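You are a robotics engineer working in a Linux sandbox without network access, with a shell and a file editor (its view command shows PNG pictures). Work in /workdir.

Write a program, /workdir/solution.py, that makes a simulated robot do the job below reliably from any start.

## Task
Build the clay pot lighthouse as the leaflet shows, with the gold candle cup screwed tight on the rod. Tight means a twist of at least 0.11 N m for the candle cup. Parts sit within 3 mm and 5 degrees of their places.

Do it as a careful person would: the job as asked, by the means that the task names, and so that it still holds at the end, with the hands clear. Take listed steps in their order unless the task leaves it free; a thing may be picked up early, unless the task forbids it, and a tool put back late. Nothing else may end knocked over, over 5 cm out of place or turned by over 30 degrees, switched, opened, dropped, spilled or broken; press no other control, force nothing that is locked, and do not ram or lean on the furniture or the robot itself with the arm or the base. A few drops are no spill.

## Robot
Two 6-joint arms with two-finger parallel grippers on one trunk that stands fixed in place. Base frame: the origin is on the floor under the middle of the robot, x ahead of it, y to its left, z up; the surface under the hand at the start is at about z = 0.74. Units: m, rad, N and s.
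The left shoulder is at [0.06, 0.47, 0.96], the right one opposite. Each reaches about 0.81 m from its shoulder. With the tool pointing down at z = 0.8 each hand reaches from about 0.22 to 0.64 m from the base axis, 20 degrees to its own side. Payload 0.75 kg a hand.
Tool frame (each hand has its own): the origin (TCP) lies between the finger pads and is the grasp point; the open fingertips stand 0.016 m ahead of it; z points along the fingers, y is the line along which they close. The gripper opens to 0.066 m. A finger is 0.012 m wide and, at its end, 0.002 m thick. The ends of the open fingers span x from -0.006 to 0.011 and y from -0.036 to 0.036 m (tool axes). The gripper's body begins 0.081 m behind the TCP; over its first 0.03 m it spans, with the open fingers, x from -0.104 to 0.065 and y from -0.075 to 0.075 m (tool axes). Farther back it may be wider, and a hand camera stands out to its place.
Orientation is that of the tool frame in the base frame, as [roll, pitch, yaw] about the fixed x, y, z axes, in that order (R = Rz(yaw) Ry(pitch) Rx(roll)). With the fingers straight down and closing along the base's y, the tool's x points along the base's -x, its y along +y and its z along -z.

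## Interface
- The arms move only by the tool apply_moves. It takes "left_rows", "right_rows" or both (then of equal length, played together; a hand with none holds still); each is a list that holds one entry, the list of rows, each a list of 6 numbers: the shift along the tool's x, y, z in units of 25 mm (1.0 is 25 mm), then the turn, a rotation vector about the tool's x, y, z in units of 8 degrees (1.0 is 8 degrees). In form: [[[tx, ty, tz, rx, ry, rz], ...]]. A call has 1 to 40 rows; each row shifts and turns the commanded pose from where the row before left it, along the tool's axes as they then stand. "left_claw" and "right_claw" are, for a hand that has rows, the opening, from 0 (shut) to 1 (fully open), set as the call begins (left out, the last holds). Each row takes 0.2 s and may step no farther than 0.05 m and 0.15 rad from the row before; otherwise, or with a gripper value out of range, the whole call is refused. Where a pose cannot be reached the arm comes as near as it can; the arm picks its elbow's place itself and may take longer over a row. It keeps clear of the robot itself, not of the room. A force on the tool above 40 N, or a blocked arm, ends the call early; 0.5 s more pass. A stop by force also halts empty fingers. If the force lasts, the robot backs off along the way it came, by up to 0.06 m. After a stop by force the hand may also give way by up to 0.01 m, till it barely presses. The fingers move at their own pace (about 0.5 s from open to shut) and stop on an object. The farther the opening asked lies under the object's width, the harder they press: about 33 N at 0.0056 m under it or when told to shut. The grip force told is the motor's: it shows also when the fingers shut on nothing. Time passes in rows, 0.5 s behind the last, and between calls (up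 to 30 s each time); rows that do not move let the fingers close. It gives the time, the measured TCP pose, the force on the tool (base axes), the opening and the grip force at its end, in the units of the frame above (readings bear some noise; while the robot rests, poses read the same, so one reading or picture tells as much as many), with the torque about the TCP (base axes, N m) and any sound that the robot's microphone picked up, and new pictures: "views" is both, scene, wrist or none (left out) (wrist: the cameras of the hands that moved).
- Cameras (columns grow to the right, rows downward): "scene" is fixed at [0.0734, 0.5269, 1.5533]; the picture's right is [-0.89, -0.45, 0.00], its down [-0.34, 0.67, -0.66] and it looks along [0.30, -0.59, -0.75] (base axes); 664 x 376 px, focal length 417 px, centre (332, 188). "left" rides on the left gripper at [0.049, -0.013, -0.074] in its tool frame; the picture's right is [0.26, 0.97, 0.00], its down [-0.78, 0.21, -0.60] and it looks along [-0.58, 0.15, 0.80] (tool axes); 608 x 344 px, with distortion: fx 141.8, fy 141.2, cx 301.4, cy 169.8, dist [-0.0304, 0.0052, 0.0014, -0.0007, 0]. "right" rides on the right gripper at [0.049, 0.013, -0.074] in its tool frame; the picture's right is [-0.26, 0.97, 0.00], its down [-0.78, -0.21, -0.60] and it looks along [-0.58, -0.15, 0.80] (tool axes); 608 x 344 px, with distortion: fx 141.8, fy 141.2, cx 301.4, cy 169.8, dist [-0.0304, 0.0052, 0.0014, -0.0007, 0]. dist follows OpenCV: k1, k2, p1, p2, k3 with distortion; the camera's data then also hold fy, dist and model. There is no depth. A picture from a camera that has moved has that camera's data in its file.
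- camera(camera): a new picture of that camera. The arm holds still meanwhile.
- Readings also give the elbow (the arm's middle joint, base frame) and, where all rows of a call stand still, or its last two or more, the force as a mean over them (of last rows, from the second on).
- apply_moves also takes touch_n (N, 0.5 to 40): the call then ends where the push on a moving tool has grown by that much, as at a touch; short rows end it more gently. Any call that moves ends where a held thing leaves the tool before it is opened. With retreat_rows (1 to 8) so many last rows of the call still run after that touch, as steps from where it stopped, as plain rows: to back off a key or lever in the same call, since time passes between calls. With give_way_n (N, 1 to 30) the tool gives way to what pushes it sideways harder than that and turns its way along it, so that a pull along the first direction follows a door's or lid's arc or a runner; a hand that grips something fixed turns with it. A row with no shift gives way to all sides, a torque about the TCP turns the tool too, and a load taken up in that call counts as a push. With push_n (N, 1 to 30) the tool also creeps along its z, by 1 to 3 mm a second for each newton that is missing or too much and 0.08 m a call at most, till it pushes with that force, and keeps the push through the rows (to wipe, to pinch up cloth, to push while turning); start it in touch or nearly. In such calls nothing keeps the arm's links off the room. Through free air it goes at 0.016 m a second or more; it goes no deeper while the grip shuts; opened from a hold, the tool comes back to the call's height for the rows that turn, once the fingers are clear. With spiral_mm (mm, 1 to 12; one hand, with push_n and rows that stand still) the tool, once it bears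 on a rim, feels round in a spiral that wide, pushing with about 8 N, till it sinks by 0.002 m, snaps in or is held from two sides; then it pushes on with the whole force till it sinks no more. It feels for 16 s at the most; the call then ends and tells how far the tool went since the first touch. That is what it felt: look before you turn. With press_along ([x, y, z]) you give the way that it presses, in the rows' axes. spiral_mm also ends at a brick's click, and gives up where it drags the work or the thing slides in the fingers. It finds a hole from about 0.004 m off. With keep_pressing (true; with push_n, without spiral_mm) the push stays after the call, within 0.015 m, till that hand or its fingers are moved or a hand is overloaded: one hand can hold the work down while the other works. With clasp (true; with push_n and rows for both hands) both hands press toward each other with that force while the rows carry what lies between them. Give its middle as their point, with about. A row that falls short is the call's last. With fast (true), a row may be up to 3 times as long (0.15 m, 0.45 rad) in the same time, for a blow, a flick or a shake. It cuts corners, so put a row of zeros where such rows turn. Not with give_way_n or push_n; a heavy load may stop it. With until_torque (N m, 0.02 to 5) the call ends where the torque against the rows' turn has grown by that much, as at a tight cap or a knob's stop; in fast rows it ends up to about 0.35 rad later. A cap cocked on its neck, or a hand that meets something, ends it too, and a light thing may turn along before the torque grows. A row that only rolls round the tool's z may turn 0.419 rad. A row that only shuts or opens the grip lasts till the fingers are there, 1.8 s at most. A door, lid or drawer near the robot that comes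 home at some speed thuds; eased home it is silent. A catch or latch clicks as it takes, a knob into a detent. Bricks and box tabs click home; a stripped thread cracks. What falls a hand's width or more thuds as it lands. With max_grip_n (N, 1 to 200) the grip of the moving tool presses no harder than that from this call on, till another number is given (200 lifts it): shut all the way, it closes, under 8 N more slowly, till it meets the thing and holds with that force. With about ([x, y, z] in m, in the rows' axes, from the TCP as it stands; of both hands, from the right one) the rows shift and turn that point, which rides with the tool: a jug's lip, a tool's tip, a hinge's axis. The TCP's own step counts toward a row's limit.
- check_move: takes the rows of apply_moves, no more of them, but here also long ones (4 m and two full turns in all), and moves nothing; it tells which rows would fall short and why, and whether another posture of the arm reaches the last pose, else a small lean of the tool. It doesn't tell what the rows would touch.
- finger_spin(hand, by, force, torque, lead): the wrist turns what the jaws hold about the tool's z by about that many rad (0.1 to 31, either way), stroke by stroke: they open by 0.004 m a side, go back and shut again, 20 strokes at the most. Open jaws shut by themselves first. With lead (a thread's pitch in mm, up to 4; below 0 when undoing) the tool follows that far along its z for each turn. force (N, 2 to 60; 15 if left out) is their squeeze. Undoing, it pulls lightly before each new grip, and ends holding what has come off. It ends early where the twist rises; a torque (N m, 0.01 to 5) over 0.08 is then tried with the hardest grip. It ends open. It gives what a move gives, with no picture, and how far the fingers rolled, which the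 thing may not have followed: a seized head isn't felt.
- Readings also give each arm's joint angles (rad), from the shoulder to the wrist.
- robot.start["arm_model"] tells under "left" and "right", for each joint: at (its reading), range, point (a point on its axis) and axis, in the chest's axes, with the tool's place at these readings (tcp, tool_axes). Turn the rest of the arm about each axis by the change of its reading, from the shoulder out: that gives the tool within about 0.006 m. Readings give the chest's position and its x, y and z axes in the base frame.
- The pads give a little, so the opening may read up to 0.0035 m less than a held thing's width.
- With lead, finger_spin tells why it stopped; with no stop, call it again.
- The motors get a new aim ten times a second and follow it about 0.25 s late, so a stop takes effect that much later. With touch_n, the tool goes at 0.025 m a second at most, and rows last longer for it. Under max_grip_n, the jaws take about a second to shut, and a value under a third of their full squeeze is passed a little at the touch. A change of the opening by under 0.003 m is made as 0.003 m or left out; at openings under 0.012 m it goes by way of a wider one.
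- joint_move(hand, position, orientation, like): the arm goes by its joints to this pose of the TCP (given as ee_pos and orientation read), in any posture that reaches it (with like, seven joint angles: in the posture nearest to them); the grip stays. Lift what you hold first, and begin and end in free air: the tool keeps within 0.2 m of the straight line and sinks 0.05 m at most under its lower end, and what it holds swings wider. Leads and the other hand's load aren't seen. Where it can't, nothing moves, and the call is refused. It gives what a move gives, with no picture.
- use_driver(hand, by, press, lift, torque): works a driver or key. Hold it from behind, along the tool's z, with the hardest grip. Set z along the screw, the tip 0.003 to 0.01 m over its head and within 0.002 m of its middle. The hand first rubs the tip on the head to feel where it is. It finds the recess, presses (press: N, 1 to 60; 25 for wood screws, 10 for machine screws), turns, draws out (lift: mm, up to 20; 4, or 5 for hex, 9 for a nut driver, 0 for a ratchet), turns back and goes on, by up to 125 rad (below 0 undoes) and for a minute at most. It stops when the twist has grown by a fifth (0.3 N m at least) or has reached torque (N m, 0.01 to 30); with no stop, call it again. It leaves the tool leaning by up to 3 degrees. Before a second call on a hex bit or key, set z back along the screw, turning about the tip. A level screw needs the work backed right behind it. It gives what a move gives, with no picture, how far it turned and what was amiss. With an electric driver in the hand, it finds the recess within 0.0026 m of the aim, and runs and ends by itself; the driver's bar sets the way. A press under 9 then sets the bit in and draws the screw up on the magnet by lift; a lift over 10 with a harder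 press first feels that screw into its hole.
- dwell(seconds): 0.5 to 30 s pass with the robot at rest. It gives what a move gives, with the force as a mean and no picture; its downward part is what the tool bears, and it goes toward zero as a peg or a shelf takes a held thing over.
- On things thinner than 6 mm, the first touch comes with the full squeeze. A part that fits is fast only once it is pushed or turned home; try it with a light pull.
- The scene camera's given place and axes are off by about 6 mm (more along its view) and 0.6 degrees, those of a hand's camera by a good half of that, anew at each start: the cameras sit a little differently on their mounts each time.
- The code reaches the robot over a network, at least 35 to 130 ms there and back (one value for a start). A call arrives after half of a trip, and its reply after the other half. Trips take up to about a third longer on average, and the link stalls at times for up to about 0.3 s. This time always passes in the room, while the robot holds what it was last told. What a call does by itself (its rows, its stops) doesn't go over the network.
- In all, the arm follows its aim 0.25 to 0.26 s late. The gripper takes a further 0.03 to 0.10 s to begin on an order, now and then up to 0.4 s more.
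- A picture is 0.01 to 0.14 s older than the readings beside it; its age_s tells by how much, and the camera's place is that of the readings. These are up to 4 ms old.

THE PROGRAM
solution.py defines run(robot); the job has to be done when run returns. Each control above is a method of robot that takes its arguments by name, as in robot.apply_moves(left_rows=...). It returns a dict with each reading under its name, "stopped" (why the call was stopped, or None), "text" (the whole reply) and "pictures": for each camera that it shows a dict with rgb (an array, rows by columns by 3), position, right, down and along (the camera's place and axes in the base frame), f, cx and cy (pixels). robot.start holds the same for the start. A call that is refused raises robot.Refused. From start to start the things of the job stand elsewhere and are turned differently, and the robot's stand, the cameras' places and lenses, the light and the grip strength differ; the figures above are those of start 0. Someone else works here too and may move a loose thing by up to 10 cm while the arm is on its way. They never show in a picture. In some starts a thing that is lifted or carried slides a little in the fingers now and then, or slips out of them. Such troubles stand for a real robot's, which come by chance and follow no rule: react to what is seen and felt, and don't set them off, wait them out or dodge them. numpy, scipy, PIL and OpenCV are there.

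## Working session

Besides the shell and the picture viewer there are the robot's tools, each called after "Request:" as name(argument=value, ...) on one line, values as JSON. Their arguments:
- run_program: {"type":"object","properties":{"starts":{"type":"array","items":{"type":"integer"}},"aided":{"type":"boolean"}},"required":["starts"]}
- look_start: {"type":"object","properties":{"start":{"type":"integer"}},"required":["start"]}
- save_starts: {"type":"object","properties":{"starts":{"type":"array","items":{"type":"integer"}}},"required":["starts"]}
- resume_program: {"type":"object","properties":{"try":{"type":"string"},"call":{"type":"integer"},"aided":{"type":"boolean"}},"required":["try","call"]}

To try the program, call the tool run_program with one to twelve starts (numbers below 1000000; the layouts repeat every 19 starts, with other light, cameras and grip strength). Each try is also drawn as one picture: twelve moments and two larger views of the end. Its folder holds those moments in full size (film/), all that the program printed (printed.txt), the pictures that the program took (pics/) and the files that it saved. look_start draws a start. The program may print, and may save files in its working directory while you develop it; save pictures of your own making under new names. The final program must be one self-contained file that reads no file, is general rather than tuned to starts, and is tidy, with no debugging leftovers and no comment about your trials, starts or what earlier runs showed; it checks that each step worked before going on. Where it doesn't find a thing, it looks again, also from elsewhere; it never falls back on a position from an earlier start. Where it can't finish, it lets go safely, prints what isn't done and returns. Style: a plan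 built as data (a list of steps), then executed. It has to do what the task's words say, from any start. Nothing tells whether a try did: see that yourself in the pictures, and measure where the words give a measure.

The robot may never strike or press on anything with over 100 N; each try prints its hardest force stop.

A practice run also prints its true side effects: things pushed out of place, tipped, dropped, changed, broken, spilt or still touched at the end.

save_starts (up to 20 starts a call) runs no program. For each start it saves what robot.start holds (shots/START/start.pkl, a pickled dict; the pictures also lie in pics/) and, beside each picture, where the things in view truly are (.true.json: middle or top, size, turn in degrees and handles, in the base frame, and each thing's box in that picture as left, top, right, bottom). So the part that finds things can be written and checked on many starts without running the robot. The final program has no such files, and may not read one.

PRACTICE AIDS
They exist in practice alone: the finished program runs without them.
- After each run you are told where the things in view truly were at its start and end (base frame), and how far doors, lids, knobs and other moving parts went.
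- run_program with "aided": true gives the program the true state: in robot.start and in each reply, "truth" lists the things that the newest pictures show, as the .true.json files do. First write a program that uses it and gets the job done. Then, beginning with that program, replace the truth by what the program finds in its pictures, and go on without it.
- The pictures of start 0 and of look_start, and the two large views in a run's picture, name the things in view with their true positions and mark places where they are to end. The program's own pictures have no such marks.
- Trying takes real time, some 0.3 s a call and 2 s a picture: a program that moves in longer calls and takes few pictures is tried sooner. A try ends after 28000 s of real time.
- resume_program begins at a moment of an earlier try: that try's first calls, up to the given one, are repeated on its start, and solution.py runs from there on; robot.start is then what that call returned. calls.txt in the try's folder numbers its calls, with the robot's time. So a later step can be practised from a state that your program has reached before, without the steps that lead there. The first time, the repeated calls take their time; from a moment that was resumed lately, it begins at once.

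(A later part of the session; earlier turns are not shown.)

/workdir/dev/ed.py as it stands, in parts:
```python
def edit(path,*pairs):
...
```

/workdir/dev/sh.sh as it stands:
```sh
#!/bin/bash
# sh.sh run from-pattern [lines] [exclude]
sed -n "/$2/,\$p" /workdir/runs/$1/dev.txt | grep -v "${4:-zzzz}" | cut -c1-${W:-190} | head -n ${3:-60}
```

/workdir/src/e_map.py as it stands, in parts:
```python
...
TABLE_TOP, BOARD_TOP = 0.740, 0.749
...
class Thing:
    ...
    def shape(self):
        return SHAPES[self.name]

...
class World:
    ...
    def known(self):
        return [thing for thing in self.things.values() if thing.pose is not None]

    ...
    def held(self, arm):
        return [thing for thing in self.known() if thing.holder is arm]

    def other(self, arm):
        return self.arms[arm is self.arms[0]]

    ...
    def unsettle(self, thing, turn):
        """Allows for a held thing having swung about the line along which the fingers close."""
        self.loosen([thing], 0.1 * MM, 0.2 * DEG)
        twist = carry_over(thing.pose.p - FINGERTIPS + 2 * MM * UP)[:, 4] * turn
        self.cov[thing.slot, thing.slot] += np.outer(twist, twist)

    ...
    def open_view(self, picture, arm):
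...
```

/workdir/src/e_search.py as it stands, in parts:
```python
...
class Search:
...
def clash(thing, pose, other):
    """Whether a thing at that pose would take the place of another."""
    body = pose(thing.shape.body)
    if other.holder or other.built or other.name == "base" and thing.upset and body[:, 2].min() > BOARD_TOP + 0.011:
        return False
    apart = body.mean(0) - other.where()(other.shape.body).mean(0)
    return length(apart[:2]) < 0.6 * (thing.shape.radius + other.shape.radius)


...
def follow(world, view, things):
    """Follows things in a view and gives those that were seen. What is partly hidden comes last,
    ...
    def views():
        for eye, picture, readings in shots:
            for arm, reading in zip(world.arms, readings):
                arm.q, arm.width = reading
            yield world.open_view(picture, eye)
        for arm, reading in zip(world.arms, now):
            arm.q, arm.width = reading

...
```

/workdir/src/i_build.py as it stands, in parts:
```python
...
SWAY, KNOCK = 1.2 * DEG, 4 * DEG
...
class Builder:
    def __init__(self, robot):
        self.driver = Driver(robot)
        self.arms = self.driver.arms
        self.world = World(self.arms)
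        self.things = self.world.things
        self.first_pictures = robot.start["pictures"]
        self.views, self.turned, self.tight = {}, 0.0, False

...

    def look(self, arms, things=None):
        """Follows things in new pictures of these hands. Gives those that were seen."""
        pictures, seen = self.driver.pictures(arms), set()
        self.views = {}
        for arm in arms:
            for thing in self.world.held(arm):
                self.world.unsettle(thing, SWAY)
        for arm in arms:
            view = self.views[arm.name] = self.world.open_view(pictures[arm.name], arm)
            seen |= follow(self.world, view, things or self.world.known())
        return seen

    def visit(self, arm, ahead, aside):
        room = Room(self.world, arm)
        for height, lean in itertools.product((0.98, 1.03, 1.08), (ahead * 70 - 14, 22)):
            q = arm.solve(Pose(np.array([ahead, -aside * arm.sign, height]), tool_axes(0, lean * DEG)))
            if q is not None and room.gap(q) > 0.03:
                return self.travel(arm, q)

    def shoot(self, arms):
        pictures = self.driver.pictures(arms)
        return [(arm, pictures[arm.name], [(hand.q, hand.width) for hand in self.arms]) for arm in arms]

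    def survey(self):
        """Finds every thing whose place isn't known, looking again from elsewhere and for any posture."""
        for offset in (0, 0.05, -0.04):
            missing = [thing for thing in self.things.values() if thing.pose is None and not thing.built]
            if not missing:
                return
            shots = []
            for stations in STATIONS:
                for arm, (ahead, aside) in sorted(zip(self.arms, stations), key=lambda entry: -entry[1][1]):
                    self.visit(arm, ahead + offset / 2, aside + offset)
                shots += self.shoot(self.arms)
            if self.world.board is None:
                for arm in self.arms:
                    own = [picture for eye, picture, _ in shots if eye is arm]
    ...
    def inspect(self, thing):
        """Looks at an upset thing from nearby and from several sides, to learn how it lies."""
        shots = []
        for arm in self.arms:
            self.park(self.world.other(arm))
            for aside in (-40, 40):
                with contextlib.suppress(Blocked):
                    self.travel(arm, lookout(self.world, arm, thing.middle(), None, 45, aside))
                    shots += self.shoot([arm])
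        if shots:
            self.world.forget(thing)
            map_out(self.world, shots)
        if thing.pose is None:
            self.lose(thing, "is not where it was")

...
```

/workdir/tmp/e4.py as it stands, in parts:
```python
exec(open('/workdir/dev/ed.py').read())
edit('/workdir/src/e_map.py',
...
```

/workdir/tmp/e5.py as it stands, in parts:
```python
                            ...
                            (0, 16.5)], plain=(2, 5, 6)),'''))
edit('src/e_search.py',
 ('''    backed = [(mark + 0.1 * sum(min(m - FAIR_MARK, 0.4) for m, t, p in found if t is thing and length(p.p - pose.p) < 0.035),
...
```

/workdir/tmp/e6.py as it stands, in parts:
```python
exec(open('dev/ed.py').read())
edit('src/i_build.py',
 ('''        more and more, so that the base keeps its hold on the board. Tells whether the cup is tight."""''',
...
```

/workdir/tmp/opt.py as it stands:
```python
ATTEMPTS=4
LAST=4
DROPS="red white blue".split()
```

View /workdir/tmp/a.png

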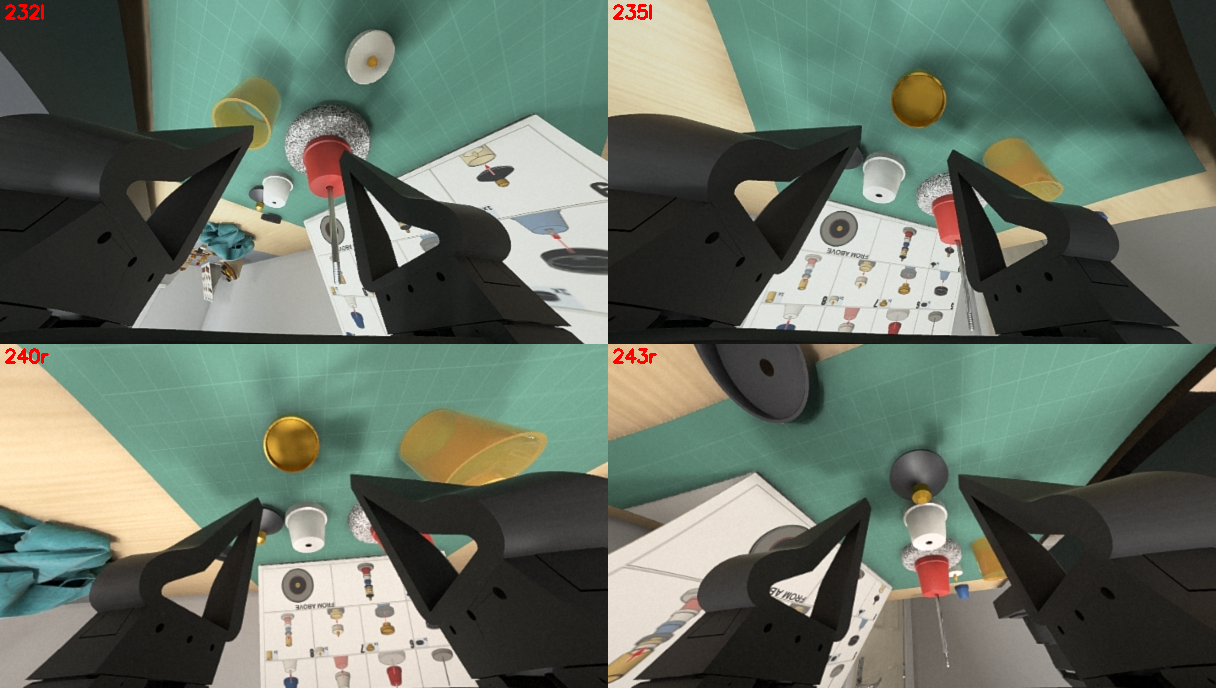

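```bash
cd /workdir && cat > tmp/e1.py <<'EOF'
exec(open('/workdir/dev/ed.py').read())
edit('src/e_search.py',
('''    if other.holder or other.built or other.name == "base" and thing.upset and body[:, 2].min() > BOARD_TOP + 0.011:
        return False
''','''    aloft = other.name == "base" and body[:, 2].min() > BOARD_TOP + 0.011
    if other.holder or other.built or thing.upset and (aloft or other.shape.paint != thing.shape.paint):
        return False
'''))
edit('src/i_build.py',
(('''    def look(self, arms''','''    def visit('''),
'''    def shoot(self, arms):
        """New pictures of these hands, each with its arm and the readings of both."""
        pictures = self.driver.pictures(arms)
        return [(arm, pictures[arm.name], [(hand.q, hand.width) for hand in self.arms]) for arm in arms]

    def look(self, arms, things=None):
        """Follows things in new pictures of these hands. Gives those that were seen."""
        self.shots, self.views, seen = self.shoot(arms), {}, set()
        for arm in arms:
            for thing in self.world.held(arm):
                self.world.unsettle(thing, SWAY)
        for arm, picture, _ in self.shots:
            view = self.views[arm.name] = self.world.open_view(picture, arm)
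            seen |= follow(self.world, view, things or self.world.known())
        return seen

'''),
('''    def shoot(self, arms):
        pictures = self.driver.pictures(arms)
        return [(arm, pictures[arm.name], [(hand.q, hand.width) for hand in self.arms]) for arm in arms]

''',''),
('''                    shots += self.shoot([arm])
''','''                    self.look([arm], [other for other in self.world.known() if other is not thing])
                    shots += self.shots
'''),
('''self.views, self.turned, self.tight = {}, 0.0, False''','''self.shots, self.views, self.turned, self.tight = [], {}, 0.0, False'''))
EOF
python3 tmp/e1.py && echo 'ATTEMPTS=4
DROPS="saucer cup candle tube roof".split()' > tmp/opt.py && dev/mk.sh dev/x_common.py tmp/opt.py dev/x_dev.py dev/x_drop.py; awk 'length>120' src/*.py
```

```text
2475 solution.py
```

Request:
run_program(starts=[59,61,64,66,68,70], aided=true)

```text
start 59: the program ran to its end; ended at 895 s after 518 calls; force stops 0; side effects: none; picture: runs/035_start59/film.png
truly, at the start (base frame, m): lighthouse base middle [0.425, -0.042, 0.83], turned -91.0 degrees; large red pot middle [0.504, 0.202, 0.777], turned 145.0 degrees; medium white pot middle [0.358, -0.183, 0.773], turned -37.0 degrees; small blue pot middle [0.308, -0.061, 0.769], turned 45.0 degrees; gallery saucer middle [0.47, -0.197, 0.755], turned 23.0 degrees; battery candle middle [0.532, -0.391, 0.756], turned 174.0 degrees; lantern tube middle [0.391, 0.116, 0.779], turned 28.0 degrees; lighthouse roof middle [0.414, -0.384, 0.761], turned -23.0 degrees; candle cup middle [0.402, 0.251, 0.751], turned -112.0 degrees; lighthouse project board middle [0.505, -0.043, 0.744], turned -91.0 degrees; lighthouse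 leaflet middle [0.678, -0.046, 0.882], turned -91.0 degrees
truly, at the end (base frame, m): lighthouse base middle [0.42, -0.071, 0.83], turned -83.0 degrees; large red pot middle [0.419, -0.072, 0.797], turned 70.0 degrees; medium white pot middle [0.42, -0.071, 0.841], turned -31.0 degrees; small blue pot middle [0.419, -0.072, 0.877], turned 34.0 degrees; gallery saucer middle [0.482, 0.028, 0.77], turned -3.0 degrees; battery candle middle [0.532, -0.391, 0.756], turned 174.0 degrees; lantern tube middle [0.391, 0.116, 0.779], turned 28.0 degrees; lighthouse roof middle [0.414, -0.384, 0.761], turned -23.0 degrees; teal t-shirt middle [0.478, -0.588, 0.772], its own corners (two of the hem, then the upper outer ends) [[0.453, -0.616, 0.741], [0.464, -0.557, 0.741], [0.448, -0.498, 0.741], [0.523, -0.633, 0.741]], the middle of its top edge [0.493, -0.565, 0.801], 19% lying open
!! drop saucer from [ 0.398 -0.095  0.949] at 10/13 base [ 0.418 -0.072] -> [0.385, -0.218, 0.755] tilt 0
!! drop cup from [ 0.397 -0.039  0.955] at 27/33 base [ 0.417 -0.072] -> [0.376, -0.003, 0.76] tilt 180
!! start the cup on the rod: the cup does not sit at its place @386
!! start the cup on the rod: the fingers missed the cup @438
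!! start the cup on the rod: the cup is not where it was @511
Not done: start the cup on the rod; screw the cup tight; put the candle in the cup; put the tube over the candle; put the roof on the tube; draw the hands back

start 61: the program ran to its end; ended at 1854 s after 1147 calls; force stops 0; side effects: none; picture: runs/035_start61/film.png
truly, at the start (base frame, m): lighthouse base middle [0.372, -0.097, 0.83], turned -46.0 degrees; large red pot middle [0.304, 0.204, 0.774], turned 5.0 degrees; medium white pot middle [0.291, -0.304, 0.773], turned 3.0 degrees; small blue pot middle [0.5, 0.093, 0.769], turned -88.0 degrees; gallery saucer middle [0.426, -0.31, 0.755], turned -19.0 degrees; battery candle middle [0.526, -0.323, 0.765], turned 109.0 degrees; lantern tube middle [0.406, 0.068, 0.779], turned 26.0 degrees; lighthouse roof middle [0.365, -0.469, 0.761], turned 71.0 degrees; candle cup middle [0.502, -0.01, 0.76], turned 153.0 degrees; lighthouse project board middle [0.473, -0.066, 0.744], turned -87.0 degrees; lighthouse leaflet middle [0.647, -0.058, 0.882], turned -87.0 degrees; teal t-shirt middle [0.428, -0.639, 0.772], its own corners (two of the hem, then the upper outer ends) [[0.403, -0.666, 0.741], [0.413, -0.607, 0.741], [0.398, -0.548, 0.741], [0.472, -0.683, 0.741]], the middle of its top edge [0.443, -0.615, 0.801], 19% lying open
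truly, at the end (base frame, m): lighthouse base middle [0.429, -0.09, 0.83], turned -78.0 degrees; large red pot middle [0.429, -0.089, 0.797], turned -152.0 degrees; medium white pot middle [0.429, -0.09, 0.841], turned -14.0 degrees; small blue pot middle [0.43, -0.09, 0.877], turned -73.0 degrees; gallery saucer middle [0.429, -0.091, 0.903], turned -88.0 degrees; lantern tube middle [0.43, -0.091, 0.931], turned 30.0 degrees; lighthouse roof middle [0.352, -0.251, 0.766], turned 119.0 degrees; teal t-shirt middle [0.428, -0.639, 0.772], its own corners (two of the hem, then the upper outer ends) [[0.403, -0.666, 0.741], [0.413, -0.607, 0.741], [0.398, -0.548, 0.741], [0.472, -0.683, 0.741]], the middle of its top edge [0.443, -0.615, 0.801], 19% lying open; lighthouse project board middle [0.473, -0.066, 0.744], turned -87.0 degrees
truly, parts that move: door lever turns from 0 (shut) to 40 (open) degrees: -0 at the start, -0 to -0 on the way, -0 at the end
!! put on the blue pot: stopped in row 5 (left hand): the held thing left the tool; the commanded pose is now the measured one @127
!! drop saucer from [ 0.432 -0.124  0.95 ] at 15/16 base [ 0.424 -0.108] -> [0.451, -0.16, 0.77] tilt 147
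!! put on the saucer: the saucer cannot be reached @237
!! put on the saucer: the saucer cannot be reached @258
!! drop cup from [0.48  0.004 0.91 ] at 5/18 base [ 0.424 -0.108] -> [0.478, 0.012, 0.76] tilt 0
!! screw the cup tight: stopped in row 2 (right hand): the held thing left the tool; the commanded pose is now the measured one @697
!! screw the cup tight: the tower has moved @710
!! drop candle from [ 0.497 -0.253  0.931] at 4/12 base [ 0.423 -0.097] -> [0.485, -0.262, 0.768] tilt 90
!! put the candle in the cup: the candle is not where it was @813
!! drop tube from [0.393 0.046 0.887] at 3/13 base [ 0.423 -0.097] -> [0.386, 0.028, 0.779] tilt 0
!! drop roof from [ 0.394 -0.169  0.987] at 21/28 base [ 0.423 -0.097] -> [0.352, -0.251, 0.766] tilt 128
!! put the roof on the tube: the roof cannot be reached @1070
!! put the roof on the tube: the roof cannot be reached @1105
!! put the roof on the tube: the roof cannot be reached @1140
Not done: put the roof on the tube; draw the hands back

start 64: the program ran to its end; ended at 1690 s after 1060 calls; force stops 0; side effects: none; picture: runs/035_start64/film.png
truly, at the start (base frame, m): lighthouse base middle [0.41, 0.045, 0.83], turned 152.0 degrees; large red pot middle [0.435, 0.299, 0.777], turned -23.0 degrees; medium white pot middle [0.368, -0.276, 0.764], turned 101.0 degrees; small blue pot middle [0.317, 0.387, 0.76], turned 135.0 degrees; gallery saucer middle [0.462, -0.223, 0.754], turned -171.0 degrees; battery candle middle [0.349, 0.163, 0.765], turned -2.0 degrees; lantern tube middle [0.289, 0.062, 0.779], turned -176.0 degrees; lighthouse roof middle [0.387, -0.087, 0.77], turned -78.0 degrees; candle cup middle [0.28, -0.067, 0.76], turned -10.0 degrees; lighthouse project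 board middle [0.46, 0.042, 0.744], turned -90.0 degrees; lighthouse leaflet middle [0.634, 0.042, 0.882], turned -90.0 degrees
truly, at the end (base frame, m): lighthouse base middle [0.392, 0.071, 0.83], turned 142.0 degrees; large red pot middle [0.393, 0.07, 0.797], turned 46.0 degrees; medium white pot middle [0.392, 0.071, 0.841], turned 30.0 degrees; small blue pot middle [0.392, 0.072, 0.877], turned 134.0 degrees; gallery saucer middle [0.393, 0.072, 0.903], turned -62.0 degrees; lantern tube middle [0.393, 0.071, 0.931], turned -41.0 degrees; lighthouse roof middle [0.394, 0.07, 0.976], turned -65.0 degrees; teal t-shirt middle [0.428, -0.489, 0.772], its own corners (two of the hem, then the upper outer ends) [[0.403, -0.516, 0.741], [0.413, -0.457, 0.741], [0.398, -0.398, 0.741], [0.472, -0.533, 0.741]], the middle of its top edge [0.443, -0.465, 0.801], 19% lying open; lighthouse project board middle [0.46, 0.042, 0.744], turned -90.0 degrees
!! put on the blue pot: stopped in row 10 (left hand): the held thing left the tool; the commanded pose is now the measured one @164
!! drop saucer from [ 0.458 -0.226  0.856] at 2/26 base [0.399 0.062] -> [0.454, -0.248, 0.75] tilt 9
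!! drop cup from [0.397 0.064 0.936] at 14/14 base [0.399 0.063] -> [0.396, 0.065, 0.918] tilt 0
!! drop candle from [0.37  0.096 0.966] at 11/14 base [0.395 0.068] -> [0.327, 0.149, 0.765] tilt 0
!! drop tube from [0.293 0.043 1.058] at 11/16 base [0.394 0.068] -> [0.321, -0.018, 0.775] tilt 90
!! put the tube over the candle: the tube cannot be set down as it is held @793
!! drop roof from [ 0.379 -0.07   0.914] at 5/17 base [0.394 0.068] -> [0.376, -0.065, 0.77] tilt 0
The lighthouse is built.

start 66: the program ran to its end; ended at 1692 s after 1051 calls; force stops 0; side effects: none; picture: runs/035_start66/film.png
truly, at the start (base frame, m): lighthouse base middle [0.483, -0.103, 0.83], turned -36.0 degrees; large red pot middle [0.409, 0.202, 0.777], turned 79.0 degrees; medium white pot middle [0.321, -0.22, 0.773], turned 38.0 degrees; small blue pot middle [0.342, 0.062, 0.769], turned -151.0 degrees; gallery saucer middle [0.436, -0.284, 0.755], turned 176.0 degrees; battery candle middle [0.313, -0.054, 0.765], turned 79.0 degrees; lantern tube middle [0.35, -0.128, 0.779], turned -23.0 degrees; lighthouse roof middle [0.512, -0.294, 0.77], turned 177.0 degrees; candle cup middle [0.377, 0.329, 0.751], turned 56.0 degrees; lighthouse project board middle [0.519, -0.058, 0.744], turned -93.0 degrees; teal t-shirt middle [0.478, -0.539, 0.772], its own corners (two of the hem, then the upper outer ends) [[0.453, -0.566, 0.741], [0.463, -0.507, 0.741], [0.448, -0.448, 0.741], [0.522, -0.583, 0.741]], the middle of its top edge [0.493, -0.515, 0.801], 19% lying open; lighthouse leaflet middle [0.693, -0.067, 0.882], turned -93.0 degrees
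truly, at the end (base frame, m): lighthouse base middle [0.46, -0.115, 0.83], turned -45.0 degrees; large red pot middle [0.461, -0.115, 0.797], turned 121.0 degrees; medium white pot middle [0.46, -0.115, 0.841], turned 29.0 degrees; small blue pot middle [0.461, -0.114, 0.877], turned -178.0 degrees; gallery saucer middle [0.461, -0.116, 0.903], turned 88.0 degrees; battery candle middle [0.461, -0.114, 0.934], turned 52.0 degrees; lantern tube middle [0.461, -0.115, 0.931], turned -26.0 degrees; lighthouse roof middle [0.509, -0.283, 0.766], turned -166.0 degrees; teal t-shirt middle [0.478, -0.539, 0.772], its own corners (two of the hem, then the upper outer ends) [[0.453, -0.566, 0.741], [0.463, -0.507, 0.741], [0.448, -0.448, 0.741], [0.522, -0.583, 0.741]], the middle of its top edge [0.493, -0.515, 0.801], 19% lying open; lighthouse project board middle [0.519, -0.058, 0.744], turned -93.0 degrees
!! drop saucer from [ 0.42  -0.163  0.943] at 9/16 base [ 0.459 -0.11 ] -> [0.419, -0.167, 0.766] tilt 24
!! drop cup from [0.466 0.138 0.862] at 16/39 base [ 0.457 -0.11 ] -> [0.482, 0.215, 0.758] tilt 161
!! drop candle from [ 0.457 -0.119  0.953] at 15/15 base [ 0.456 -0.116] -> [0.461, -0.114, 0.934] tilt 0
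!! drop tube from [ 0.388 -0.095  1.049] at 15/20 base [ 0.455 -0.115] -> [0.302, -0.025, 0.775] tilt 90
!! drop roof from [ 0.485 -0.178  0.986] at 10/13 base [ 0.456 -0.116] -> [0.509, -0.283, 0.766] tilt 128
!! put the roof on the tube: the roof is not where it was @974
!! put the roof on the tube: the roof cannot be reached @1009
!! put the roof on the tube: the roof cannot be reached @1044
Not done: put the roof on the tube; draw the hands back

start 68: the program ran to its end; ended at 1665 s after 1055 calls; force stops 0; side effects: none; picture: runs/035_start68/film.png
truly, at the start (base frame, m): lighthouse base middle [0.452, 0.026, 0.83], turned -93.0 degrees; large red pot middle [0.384, 0.254, 0.777], turned -96.0 degrees; medium white pot middle [0.338, -0.106, 0.773], turned 12.0 degrees; small blue pot middle [0.456, 0.147, 0.769], turned -54.0 degrees; gallery saucer middle [0.484, -0.253, 0.752], turned 22.0 degrees; battery candle middle [0.372, -0.219, 0.765], turned 132.0 degrees; lantern tube middle [0.411, 0.401, 0.77], turned 163.0 degrees; lighthouse roof middle [0.545, -0.109, 0.77], turned 168.0 degrees; candle cup middle [0.593, 0.347, 0.751], turned -127.0 degrees; lighthouse project board middle [0.532, 0.021, 0.744], turned -93.0 degrees
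truly, at the end (base frame, m): lighthouse base middle [0.356, 0.058, 0.83], turned -109.0 degrees; large red pot middle [0.355, 0.057, 0.797], turned -105.0 degrees; medium white pot middle [0.356, 0.057, 0.841], turned 60.0 degrees; small blue pot middle [0.355, 0.057, 0.877], turned -77.0 degrees; gallery saucer middle [0.355, 0.057, 0.903], turned 65.0 degrees; lantern tube middle [0.356, 0.057, 0.931], turned -53.0 degrees; lighthouse roof middle [0.355, 0.056, 0.976], turned 9.0 degrees; teal t-shirt middle [0.478, -0.489, 0.772], its own corners (two of the hem, then the upper outer ends) [[0.453, -0.516, 0.741], [0.463, -0.457, 0.741], [0.448, -0.398, 0.741], [0.522, -0.533, 0.741]], the middle of its top edge [0.493, -0.465, 0.801], 19% lying open
!! drop saucer from [ 0.456 -0.166  0.855] at 5/24 base [0.361 0.051] -> [0.455, -0.164, 0.755] tilt 0
!! drop cup from [0.422 0.088 0.947] at 13/18 base [0.36 0.05] -> [0.57, 0.22, 0.765] tilt 51
!! drop candle from [ 0.357 -0.052  0.925] at 14/27 base [0.356 0.056] -> [0.35, -0.09, 0.765] tilt 0
!! drop tube from [0.442 0.149 0.964] at 15/21 base [0.356 0.056] -> [0.212, -0.589, 0.765] tilt 90
!! put the tube over the candle: stopped in row 3 (right hand): the held thing left the tool; the commanded pose is now the measured one @816
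!! put the tube over the candle: the tube cannot be set down as it is held @869
!! drop roof from [0.378 0.039 0.991] at 16/17 base [0.356 0.056] -> [0.544, -0.207, 0.77] tilt 0
The lighthouse is built.

start 70: the program ran to its end; ended at 1304 s after 876 calls; force stops 0; side effects: none; picture: runs/035_start70/film.png
truly, at the start (base frame, m): lighthouse base middle [0.446, 0.025, 0.83], turned -94.0 degrees; large red pot middle [0.475, 0.277, 0.777], turned 10.0 degrees; medium white pot middle [0.328, -0.1, 0.773], turned -118.0 degrees; small blue pot middle [0.375, 0.155, 0.769], turned -94.0 degrees; gallery saucer middle [0.474, -0.253, 0.752], turned 17.0 degrees; battery candle middle [0.31, -0.198, 0.765], turned 155.0 degrees; lantern tube middle [0.466, 0.159, 0.779], turned 88.0 degrees; lighthouse roof middle [0.506, -0.105, 0.77], turned -94.0 degrees; candle cup middle [0.568, 0.184, 0.76], turned -7.0 degrees; lighthouse project board middle [0.525, 0.019, 0.744], turned -94.0 degrees; lighthouse leaflet middle [0.699, 0.006, 0.882], turned -94.0 degrees
truly, at the end (base frame, m): lighthouse base middle [0.345, 0.051, 0.83], turned -127.0 degrees; large red pot middle [0.344, 0.051, 0.797], turned -23.0 degrees; medium white pot middle [0.344, 0.052, 0.841], turned -172.0 degrees; small blue pot middle [0.344, 0.052, 0.877], turned -130.0 degrees; gallery saucer middle [0.343, 0.052, 0.903], turned 129.0 degrees; lantern tube middle [0.344, 0.052, 0.931], turned 69.0 degrees; lighthouse roof middle [0.344, 0.053, 0.976], turned -103.0 degrees; teal t-shirt middle [0.478, -0.539, 0.772], its own corners (two of the hem, then the upper outer ends) [[0.453, -0.566, 0.741], [0.463, -0.507, 0.741], [0.448, -0.448, 0.741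], [0.522, -0.583, 0.741]], the middle of its top edge [0.493, -0.515, 0.801], 19% lying open
!! drop saucer from [ 0.468 -0.234  0.824] at 1/22 base [0.345 0.039] -> [0.47, -0.243, 0.754] tilt 16
!! drop cup from [0.433 0.074 0.919] at 7/13 base [0.345 0.039] -> [0.435, 0.073, 0.76] tilt 0
!! drop candle from [0.325 0.021 0.969] at 26/30 base [0.341 0.05 ] -> [0.276, -0.178, 0.765] tilt 0
!! drop tube from [0.446 0.172 0.908] at 4/14 base [0.342 0.051] -> [0.448, 0.173, 0.779] tilt 0
!! drop roof from [ 0.472 -0.132  0.947] at 6/18 base [0.342 0.051] -> [0.474, -0.132, 0.77] tilt 0
The lighthouse is built.
```

```bash
cd /workdir && for s in 59 61 64 66 68; do echo "## $s"; W=165 dev/sh.sh 035_start$s 'drop saucer' 2000 'vs base\|trim\|look\|dip\|truth\|Could not\|==\|turn \|twists\|release\|seated True\|thing left the tool @\|tilt 0 q\|tight\|thud\|true .* tilt 0 est .* tilt 0\|upset True' ; done
```

```text
## 59
!! drop saucer from [ 0.398 -0.095  0.949] at 10/13 base [ 0.418 -0.072] -> [0.385, -0.218, 0.755] tilt 0
  pick cup left lean 25 lam 25 tool 23 tilt 2 q [ 0.74   0.571  1.858 -0.481  0.86   2.141] score 1.64 @290
!! drop cup from [ 0.397 -0.039  0.955] at 27/33 base [ 0.417 -0.072] -> [0.376, -0.003, 0.76] tilt 180
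  inspect cup @326-342 true [0.376, -0.003, 0.76] tilt 180 est [ 0.372 -0.004  0.759] tilt 0
!! start the cup on the rod: the cup does not sit at its place @386
  seated False cup [-2.1 2.1 -3.9] tilt 0.2 upset False [-1.0 1.0 86.0] 180
  inspect cup @404-420 true [0.419, -0.07, 0.916] tilt 180 est [ 0.418 -0.071  0.917] tilt 180
  pick cup right lean 136 lam 136 tool 44 tilt 180 q [0.553 0.55  1.433 0.873 1.133 1.441] score 0.43 @420
!! start the cup on the rod: the fingers missed the cup @438
  seated False cup [-2.3 2.0 -4.3] tilt 0.5 upset False [-1.0 1.0 86.0] 180
  seated False cup [-1.9 -4.1 -4.3] tilt 0.1 upset False [-1.0 1.0 86.0] 180
  inspect cup @457-473 true [0.419, -0.07, 0.916] tilt 180 est [ 0.418 -0.071  0.917] tilt 179
  pick cup right lean 136 lam 136 tool 44 tilt 179 q [0.547 0.769 1.037 0.78  1.537 1.276] score 0.50 @473
  inspect cup @495-511 true [0.483, 0.031, 0.76] tilt 0 none
!! start the cup on the rod: the cup is not where it was @511
## 61
!! drop saucer from [ 0.432 -0.124  0.95 ] at 15/16 base [ 0.424 -0.108] -> [0.451, -0.16, 0.77] tilt 147
  inspect saucer @221-237 true [0.451, -0.16, 0.77] tilt 147 est [ 0.444 -0.164  0.765] tilt 160
!! put on the saucer: the saucer cannot be reached @237
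  inspect saucer @242-258 true [0.451, -0.16, 0.77] tilt 147 est [ 0.443 -0.164  0.769] tilt 151
!! put on the saucer: the saucer cannot be reached @258
  inspect saucer @283-299 true [0.451, -0.16, 0.77] tilt 147 est [ 0.442 -0.166  0.768] tilt 33
  pick saucer right lean 0 lam 0 tool 33 tilt 33 q [0.422 0.699 1.621 0.849 0.856 0.432] score 1.43 @299
!! drop cup from [0.48  0.004 0.91 ] at 5/18 base [ 0.424 -0.108] -> [0.478, 0.012, 0.76] tilt 0
   # 697 apply_moves {'stopped': 'stopped in row 2 (right hand): the held thing left the tool; the commanded pose is now the measured one', 'stopped in row 2 (right 
  pick candle right lean 5 lam 5 tool 6 tilt 1 q [0.3   0.688 1.519 0.01  0.882 0.027] score 1.91 @740
!! drop candle from [ 0.497 -0.253  0.931] at 4/12 base [ 0.423 -0.097] -> [0.485, -0.262, 0.768] tilt 90
  inspect candle @766-779 true [0.485, -0.262, 0.768] tilt 90 est [ 0.49  -0.259  0.768] tilt 88
  pick candle right lean 88 lam 88 tool 3 tilt 88 q [ 0.457  0.721  1.45  -0.021  1.008 -0.203] score 1.45 @779
  set_down candle [ 0.258 -0.051  0.768] tilt 90 @790
  inspect candle @803-813 true [0.262, -0.043, 0.768] tilt 90 none
!! put the candle in the cup: the candle is not where it was @813
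  inspect candle @818-828 true [0.262, -0.043, 0.768] tilt 90 est [ 0.255 -0.049  0.768] tilt 90
  pick candle left lean 104 lam 104 tool 15 tilt 90 q [ 1.125  0.894  1.121  0.272  1.079 -1.183] score 1.15 @828
  set_down candle [0.269 0.074 0.768] tilt 90 @847
  inspect candle @861-869 true [0.291, 0.082, 0.768] tilt 90 est [0.286 0.077 0.768] tilt 90
  pick candle left lean 40 lam 40 tool 52 tilt 90 q [0.692 0.772 1.697 1.025 1.115 0.242] score 0.88 @869
!! drop tube from [0.393 0.046 0.887] at 3/13 base [ 0.423 -0.097] -> [0.386, 0.028, 0.779] tilt 0
!! drop roof from [ 0.394 -0.169  0.987] at 21/28 base [ 0.423 -0.097] -> [0.352, -0.251, 0.766] tilt 128
  inspect roof @1054-1070 true [0.352, -0.251, 0.766] tilt 128 est [ 0.346 -0.257  0.767] tilt 130
!! put the roof on the tube: the roof cannot be reached @1070
  inspect roof @1095-1105 true [0.352, -0.251, 0.766] tilt 128 est [ 0.344 -0.255  0.767] tilt 124
!! put the roof on the tube: the roof cannot be reached @1105
  inspect roof @1130-1140 true [0.352, -0.251, 0.766] tilt 128 est [ 0.344 -0.255  0.767] tilt 124
!! put the roof on the tube: the roof cannot be reached @1140
Not done: put the roof on the tube; draw the hands back
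## 64
!! drop saucer from [ 0.458 -0.226  0.856] at 2/26 base [0.399 0.062] -> [0.454, -0.248, 0.75] tilt 9
  inspect saucer @288-304 true [0.454, -0.248, 0.75] tilt 9 est [ 0.457 -0.25   0.751] tilt 8
  pick saucer right lean 25 lam 25 tool 18 tilt 8 q [ 0.659  0.644  1.702 -0.464  0.831  2.028] score 1.64 @304
!! drop cup from [0.397 0.064 0.936] at 14/14 base [0.399 0.063] -> [0.396, 0.065, 0.918] tilt 0
!! drop candle from [0.37  0.096 0.966] at 11/14 base [0.395 0.068] -> [0.327, 0.149, 0.765] tilt 0
!! drop tube from [0.293 0.043 1.058] at 11/16 base [0.394 0.068] -> [0.321, -0.018, 0.775] tilt 90
  inspect tube @763-779 true [0.321, -0.018, 0.775] tilt 90 est [ 0.324 -0.022  0.775] tilt 91
  pick tube right lean 64 lam -64 tool 27 tilt 91 q [ 0.858  0.704  1.545  0.585  0.824 -1.524] score 1.25 @779
  set_down tube [ 0.321 -0.175  0.749] tilt 0 @793
!! put the tube over the candle: the tube cannot be set down as it is held @793
  set_down tube [ 0.255 -0.019  0.774] tilt 90 @795
  inspect tube @806-822 true [0.28, -0.029, 0.774] tilt 90 est [ 0.283 -0.032  0.774] tilt 90
  pick tube right lean 88 lam 88 tool 7 tilt 90 q [ 1.16   0.669  1.554 -0.093  0.823 -1.431] score 1.31 @822
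  set_down tube [ 0.255 -0.019  0.774] tilt 90 @835
  inspect tube @846-859 true [0.28, -0.026, 0.775] tilt 90 est [ 0.283 -0.029  0.774] tilt 90
  pick tube right lean 88 lam 88 tool 8 tilt 90 q [ 1.163  0.668  1.557 -0.094  0.808 -1.442] score 1.31 @859
  set_down tube [ 0.255 -0.019  0.774] tilt 90 @873
  inspect tube @887-900 true [0.28, -0.029, 0.775] tilt 90 est [ 0.282 -0.032  0.774] tilt 90
  pick tube right lean 64 lam 64 tool 26 tilt 90 q [0.889 0.792 1.381 0.478 1.13  1.127] score 1.27 @900
  set_down tube [ 0.401 -0.175  0.749] tilt 0 @917
!! drop roof from [ 0.379 -0.07   0.914] at 5/17 base [0.394 0.068] -> [0.376, -0.065, 0.77] tilt 0
The lighthouse is built.
## 66
!! drop saucer from [ 0.42  -0.163  0.943] at 9/16 base [ 0.459 -0.11 ] -> [0.419, -0.167, 0.766] tilt 24
  inspect saucer @280-296 true [0.419, -0.167, 0.766] tilt 24 est [ 0.414 -0.167  0.765] tilt 23
  pick saucer right lean 10 lam 10 tool 28 tilt 23 q [ 0.549  0.542  1.905  0.796  0.492 -2.428] score 0.82 @296
!! drop cup from [0.466 0.138 0.862] at 16/39 base [ 0.457 -0.11 ] -> [0.482, 0.215, 0.758] tilt 161
  inspect cup @391-407 true [0.482, 0.215, 0.758] tilt 161 est [0.476 0.214 0.759] tilt 162
  pick cup left lean 128 lam 128 tool 38 tilt 162 q [ 0.845  0.78   1.572 -0.902  0.929 -0.742] score 1.21 @407
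  set_down cup [0.312 0.049 0.77 ] tilt 90 @422
  inspect cup @435-443 true [0.289, 0.046, 0.765] tilt 51 est [0.283 0.045 0.765] tilt 51
  pick cup left lean 40 lam 40 tool 12 tilt 51 q [ 1.197  0.656  1.573 -0.29   0.844 -2.01 ] score 1.04 @443
!! drop candle from [ 0.457 -0.119  0.953] at 15/15 base [ 0.456 -0.116] -> [0.461, -0.114, 0.934] tilt 0
!! drop tube from [ 0.388 -0.095  1.049] at 15/20 base [ 0.455 -0.115] -> [0.302, -0.025, 0.775] tilt 90
  inspect tube @827-843 true [0.302, -0.025, 0.775] tilt 90 est [ 0.297 -0.028  0.774] tilt 90
  pick tube left lean 64 lam -64 tool 34 tilt 90 q [ 0.987  0.676  1.66   0.87   0.513 -0.78 ] score 0.98 @843
  set_down tube [0.294 0.162 0.749] tilt 0 @858
!! drop roof from [ 0.485 -0.178  0.986] at 10/13 base [ 0.456 -0.116] -> [0.509, -0.283, 0.766] tilt 128
  inspect roof @958-974 true [0.509, -0.283, 0.766] tilt 128 none
!! put the roof on the tube: the roof is not where it was @974
  inspect roof @999-1009 true [0.509, -0.283, 0.766] tilt 128 est [ 0.504 -0.284  0.766] tilt 128
!! put the roof on the tube: the roof cannot be reached @1009
  inspect roof @1034-1044 true [0.509, -0.283, 0.766] tilt 128 est [ 0.504 -0.284  0.767] tilt 128
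!! put the roof on the tube: the roof cannot be reached @1044
Not done: put the roof on the tube; draw the hands back
## 68
!! drop saucer from [ 0.456 -0.166  0.855] at 5/24 base [0.361 0.051] -> [0.455, -0.164, 0.755] tilt 0
!! drop cup from [0.422 0.088 0.947] at 13/18 base [0.36 0.05] -> [0.57, 0.22, 0.765] tilt 51
  inspect cup @321-337 true [0.57, 0.22, 0.765] tilt 51 est [0.569 0.219 0.765] tilt 32
  pick cup left lean 16 lam 16 tool 22 tilt 32 q [ 0.545  0.76   1.414 -0.343  0.686 -1.208] score 1.76 @337
  inspect cup @342-350 true [0.57, 0.22, 0.765] tilt 51 est [0.572 0.217 0.765] tilt 52
  pick cup left lean 24 lam 24 tool 28 tilt 52 q [ 0.594  0.762  1.453 -0.598  0.665 -1.957] score 1.50 @350
  pick candle right lean 15 lam 15 tool 13 tilt 2 q [ 0.552  0.499  1.918  0.347  0.754 -1.555] score 1.79 @634
!! drop candle from [ 0.357 -0.052  0.925] at 14/27 base [0.356 0.056] -> [0.35, -0.09, 0.765] tilt 0
!! drop tube from [0.442 0.149 0.964] at 15/21 base [0.356 0.056] -> [0.212, -0.589, 0.765] tilt 90
  inspect tube @742-747 true [0.212, -0.589, 0.765] tilt 90 est [ 0.211 -0.588  0.766] tilt 89
  pick tube right lean 40 lam 40 tool 50 tilt 89 q [-0.481  0.651  1.98  -0.155  1.416  0.253] score 1.74 @747
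!! put the tube over the candle: stopped in row 3 (right hand): the held thing left the tool; the commanded pose is now the measured one @816
  inspect tube @836-852 true [0.437, 0.19, 0.775] tilt 90 est [0.439 0.186 0.775] tilt 90
  pick tube left lean 64 lam -64 tool 29 tilt 90 q [ 0.814  0.922  1.108 -0.342  1.51   1.959] score 0.89 @852
  set_down tube [0.355 0.237 0.749] tilt 0 @869
!! put the tube over the candle: the tube cannot be set down as it is held @869
  set_down tube [ 0.307 -0.126  0.774] tilt 90 @871
  inspect tube @883-897 true [0.295, -0.096, 0.775] tilt 90 est [ 0.295 -0.097  0.775] tilt 91
  pick tube right lean 40 lam 40 tool 51 tilt 91 q [0.571 0.72  1.774 1.052 1.156 1.029] score 1.29 @897
!! drop roof from [0.378 0.039 0.991] at 16/17 base [0.356 0.056] -> [0.544, -0.207, 0.77] tilt 0
The lighthouse is built.
```

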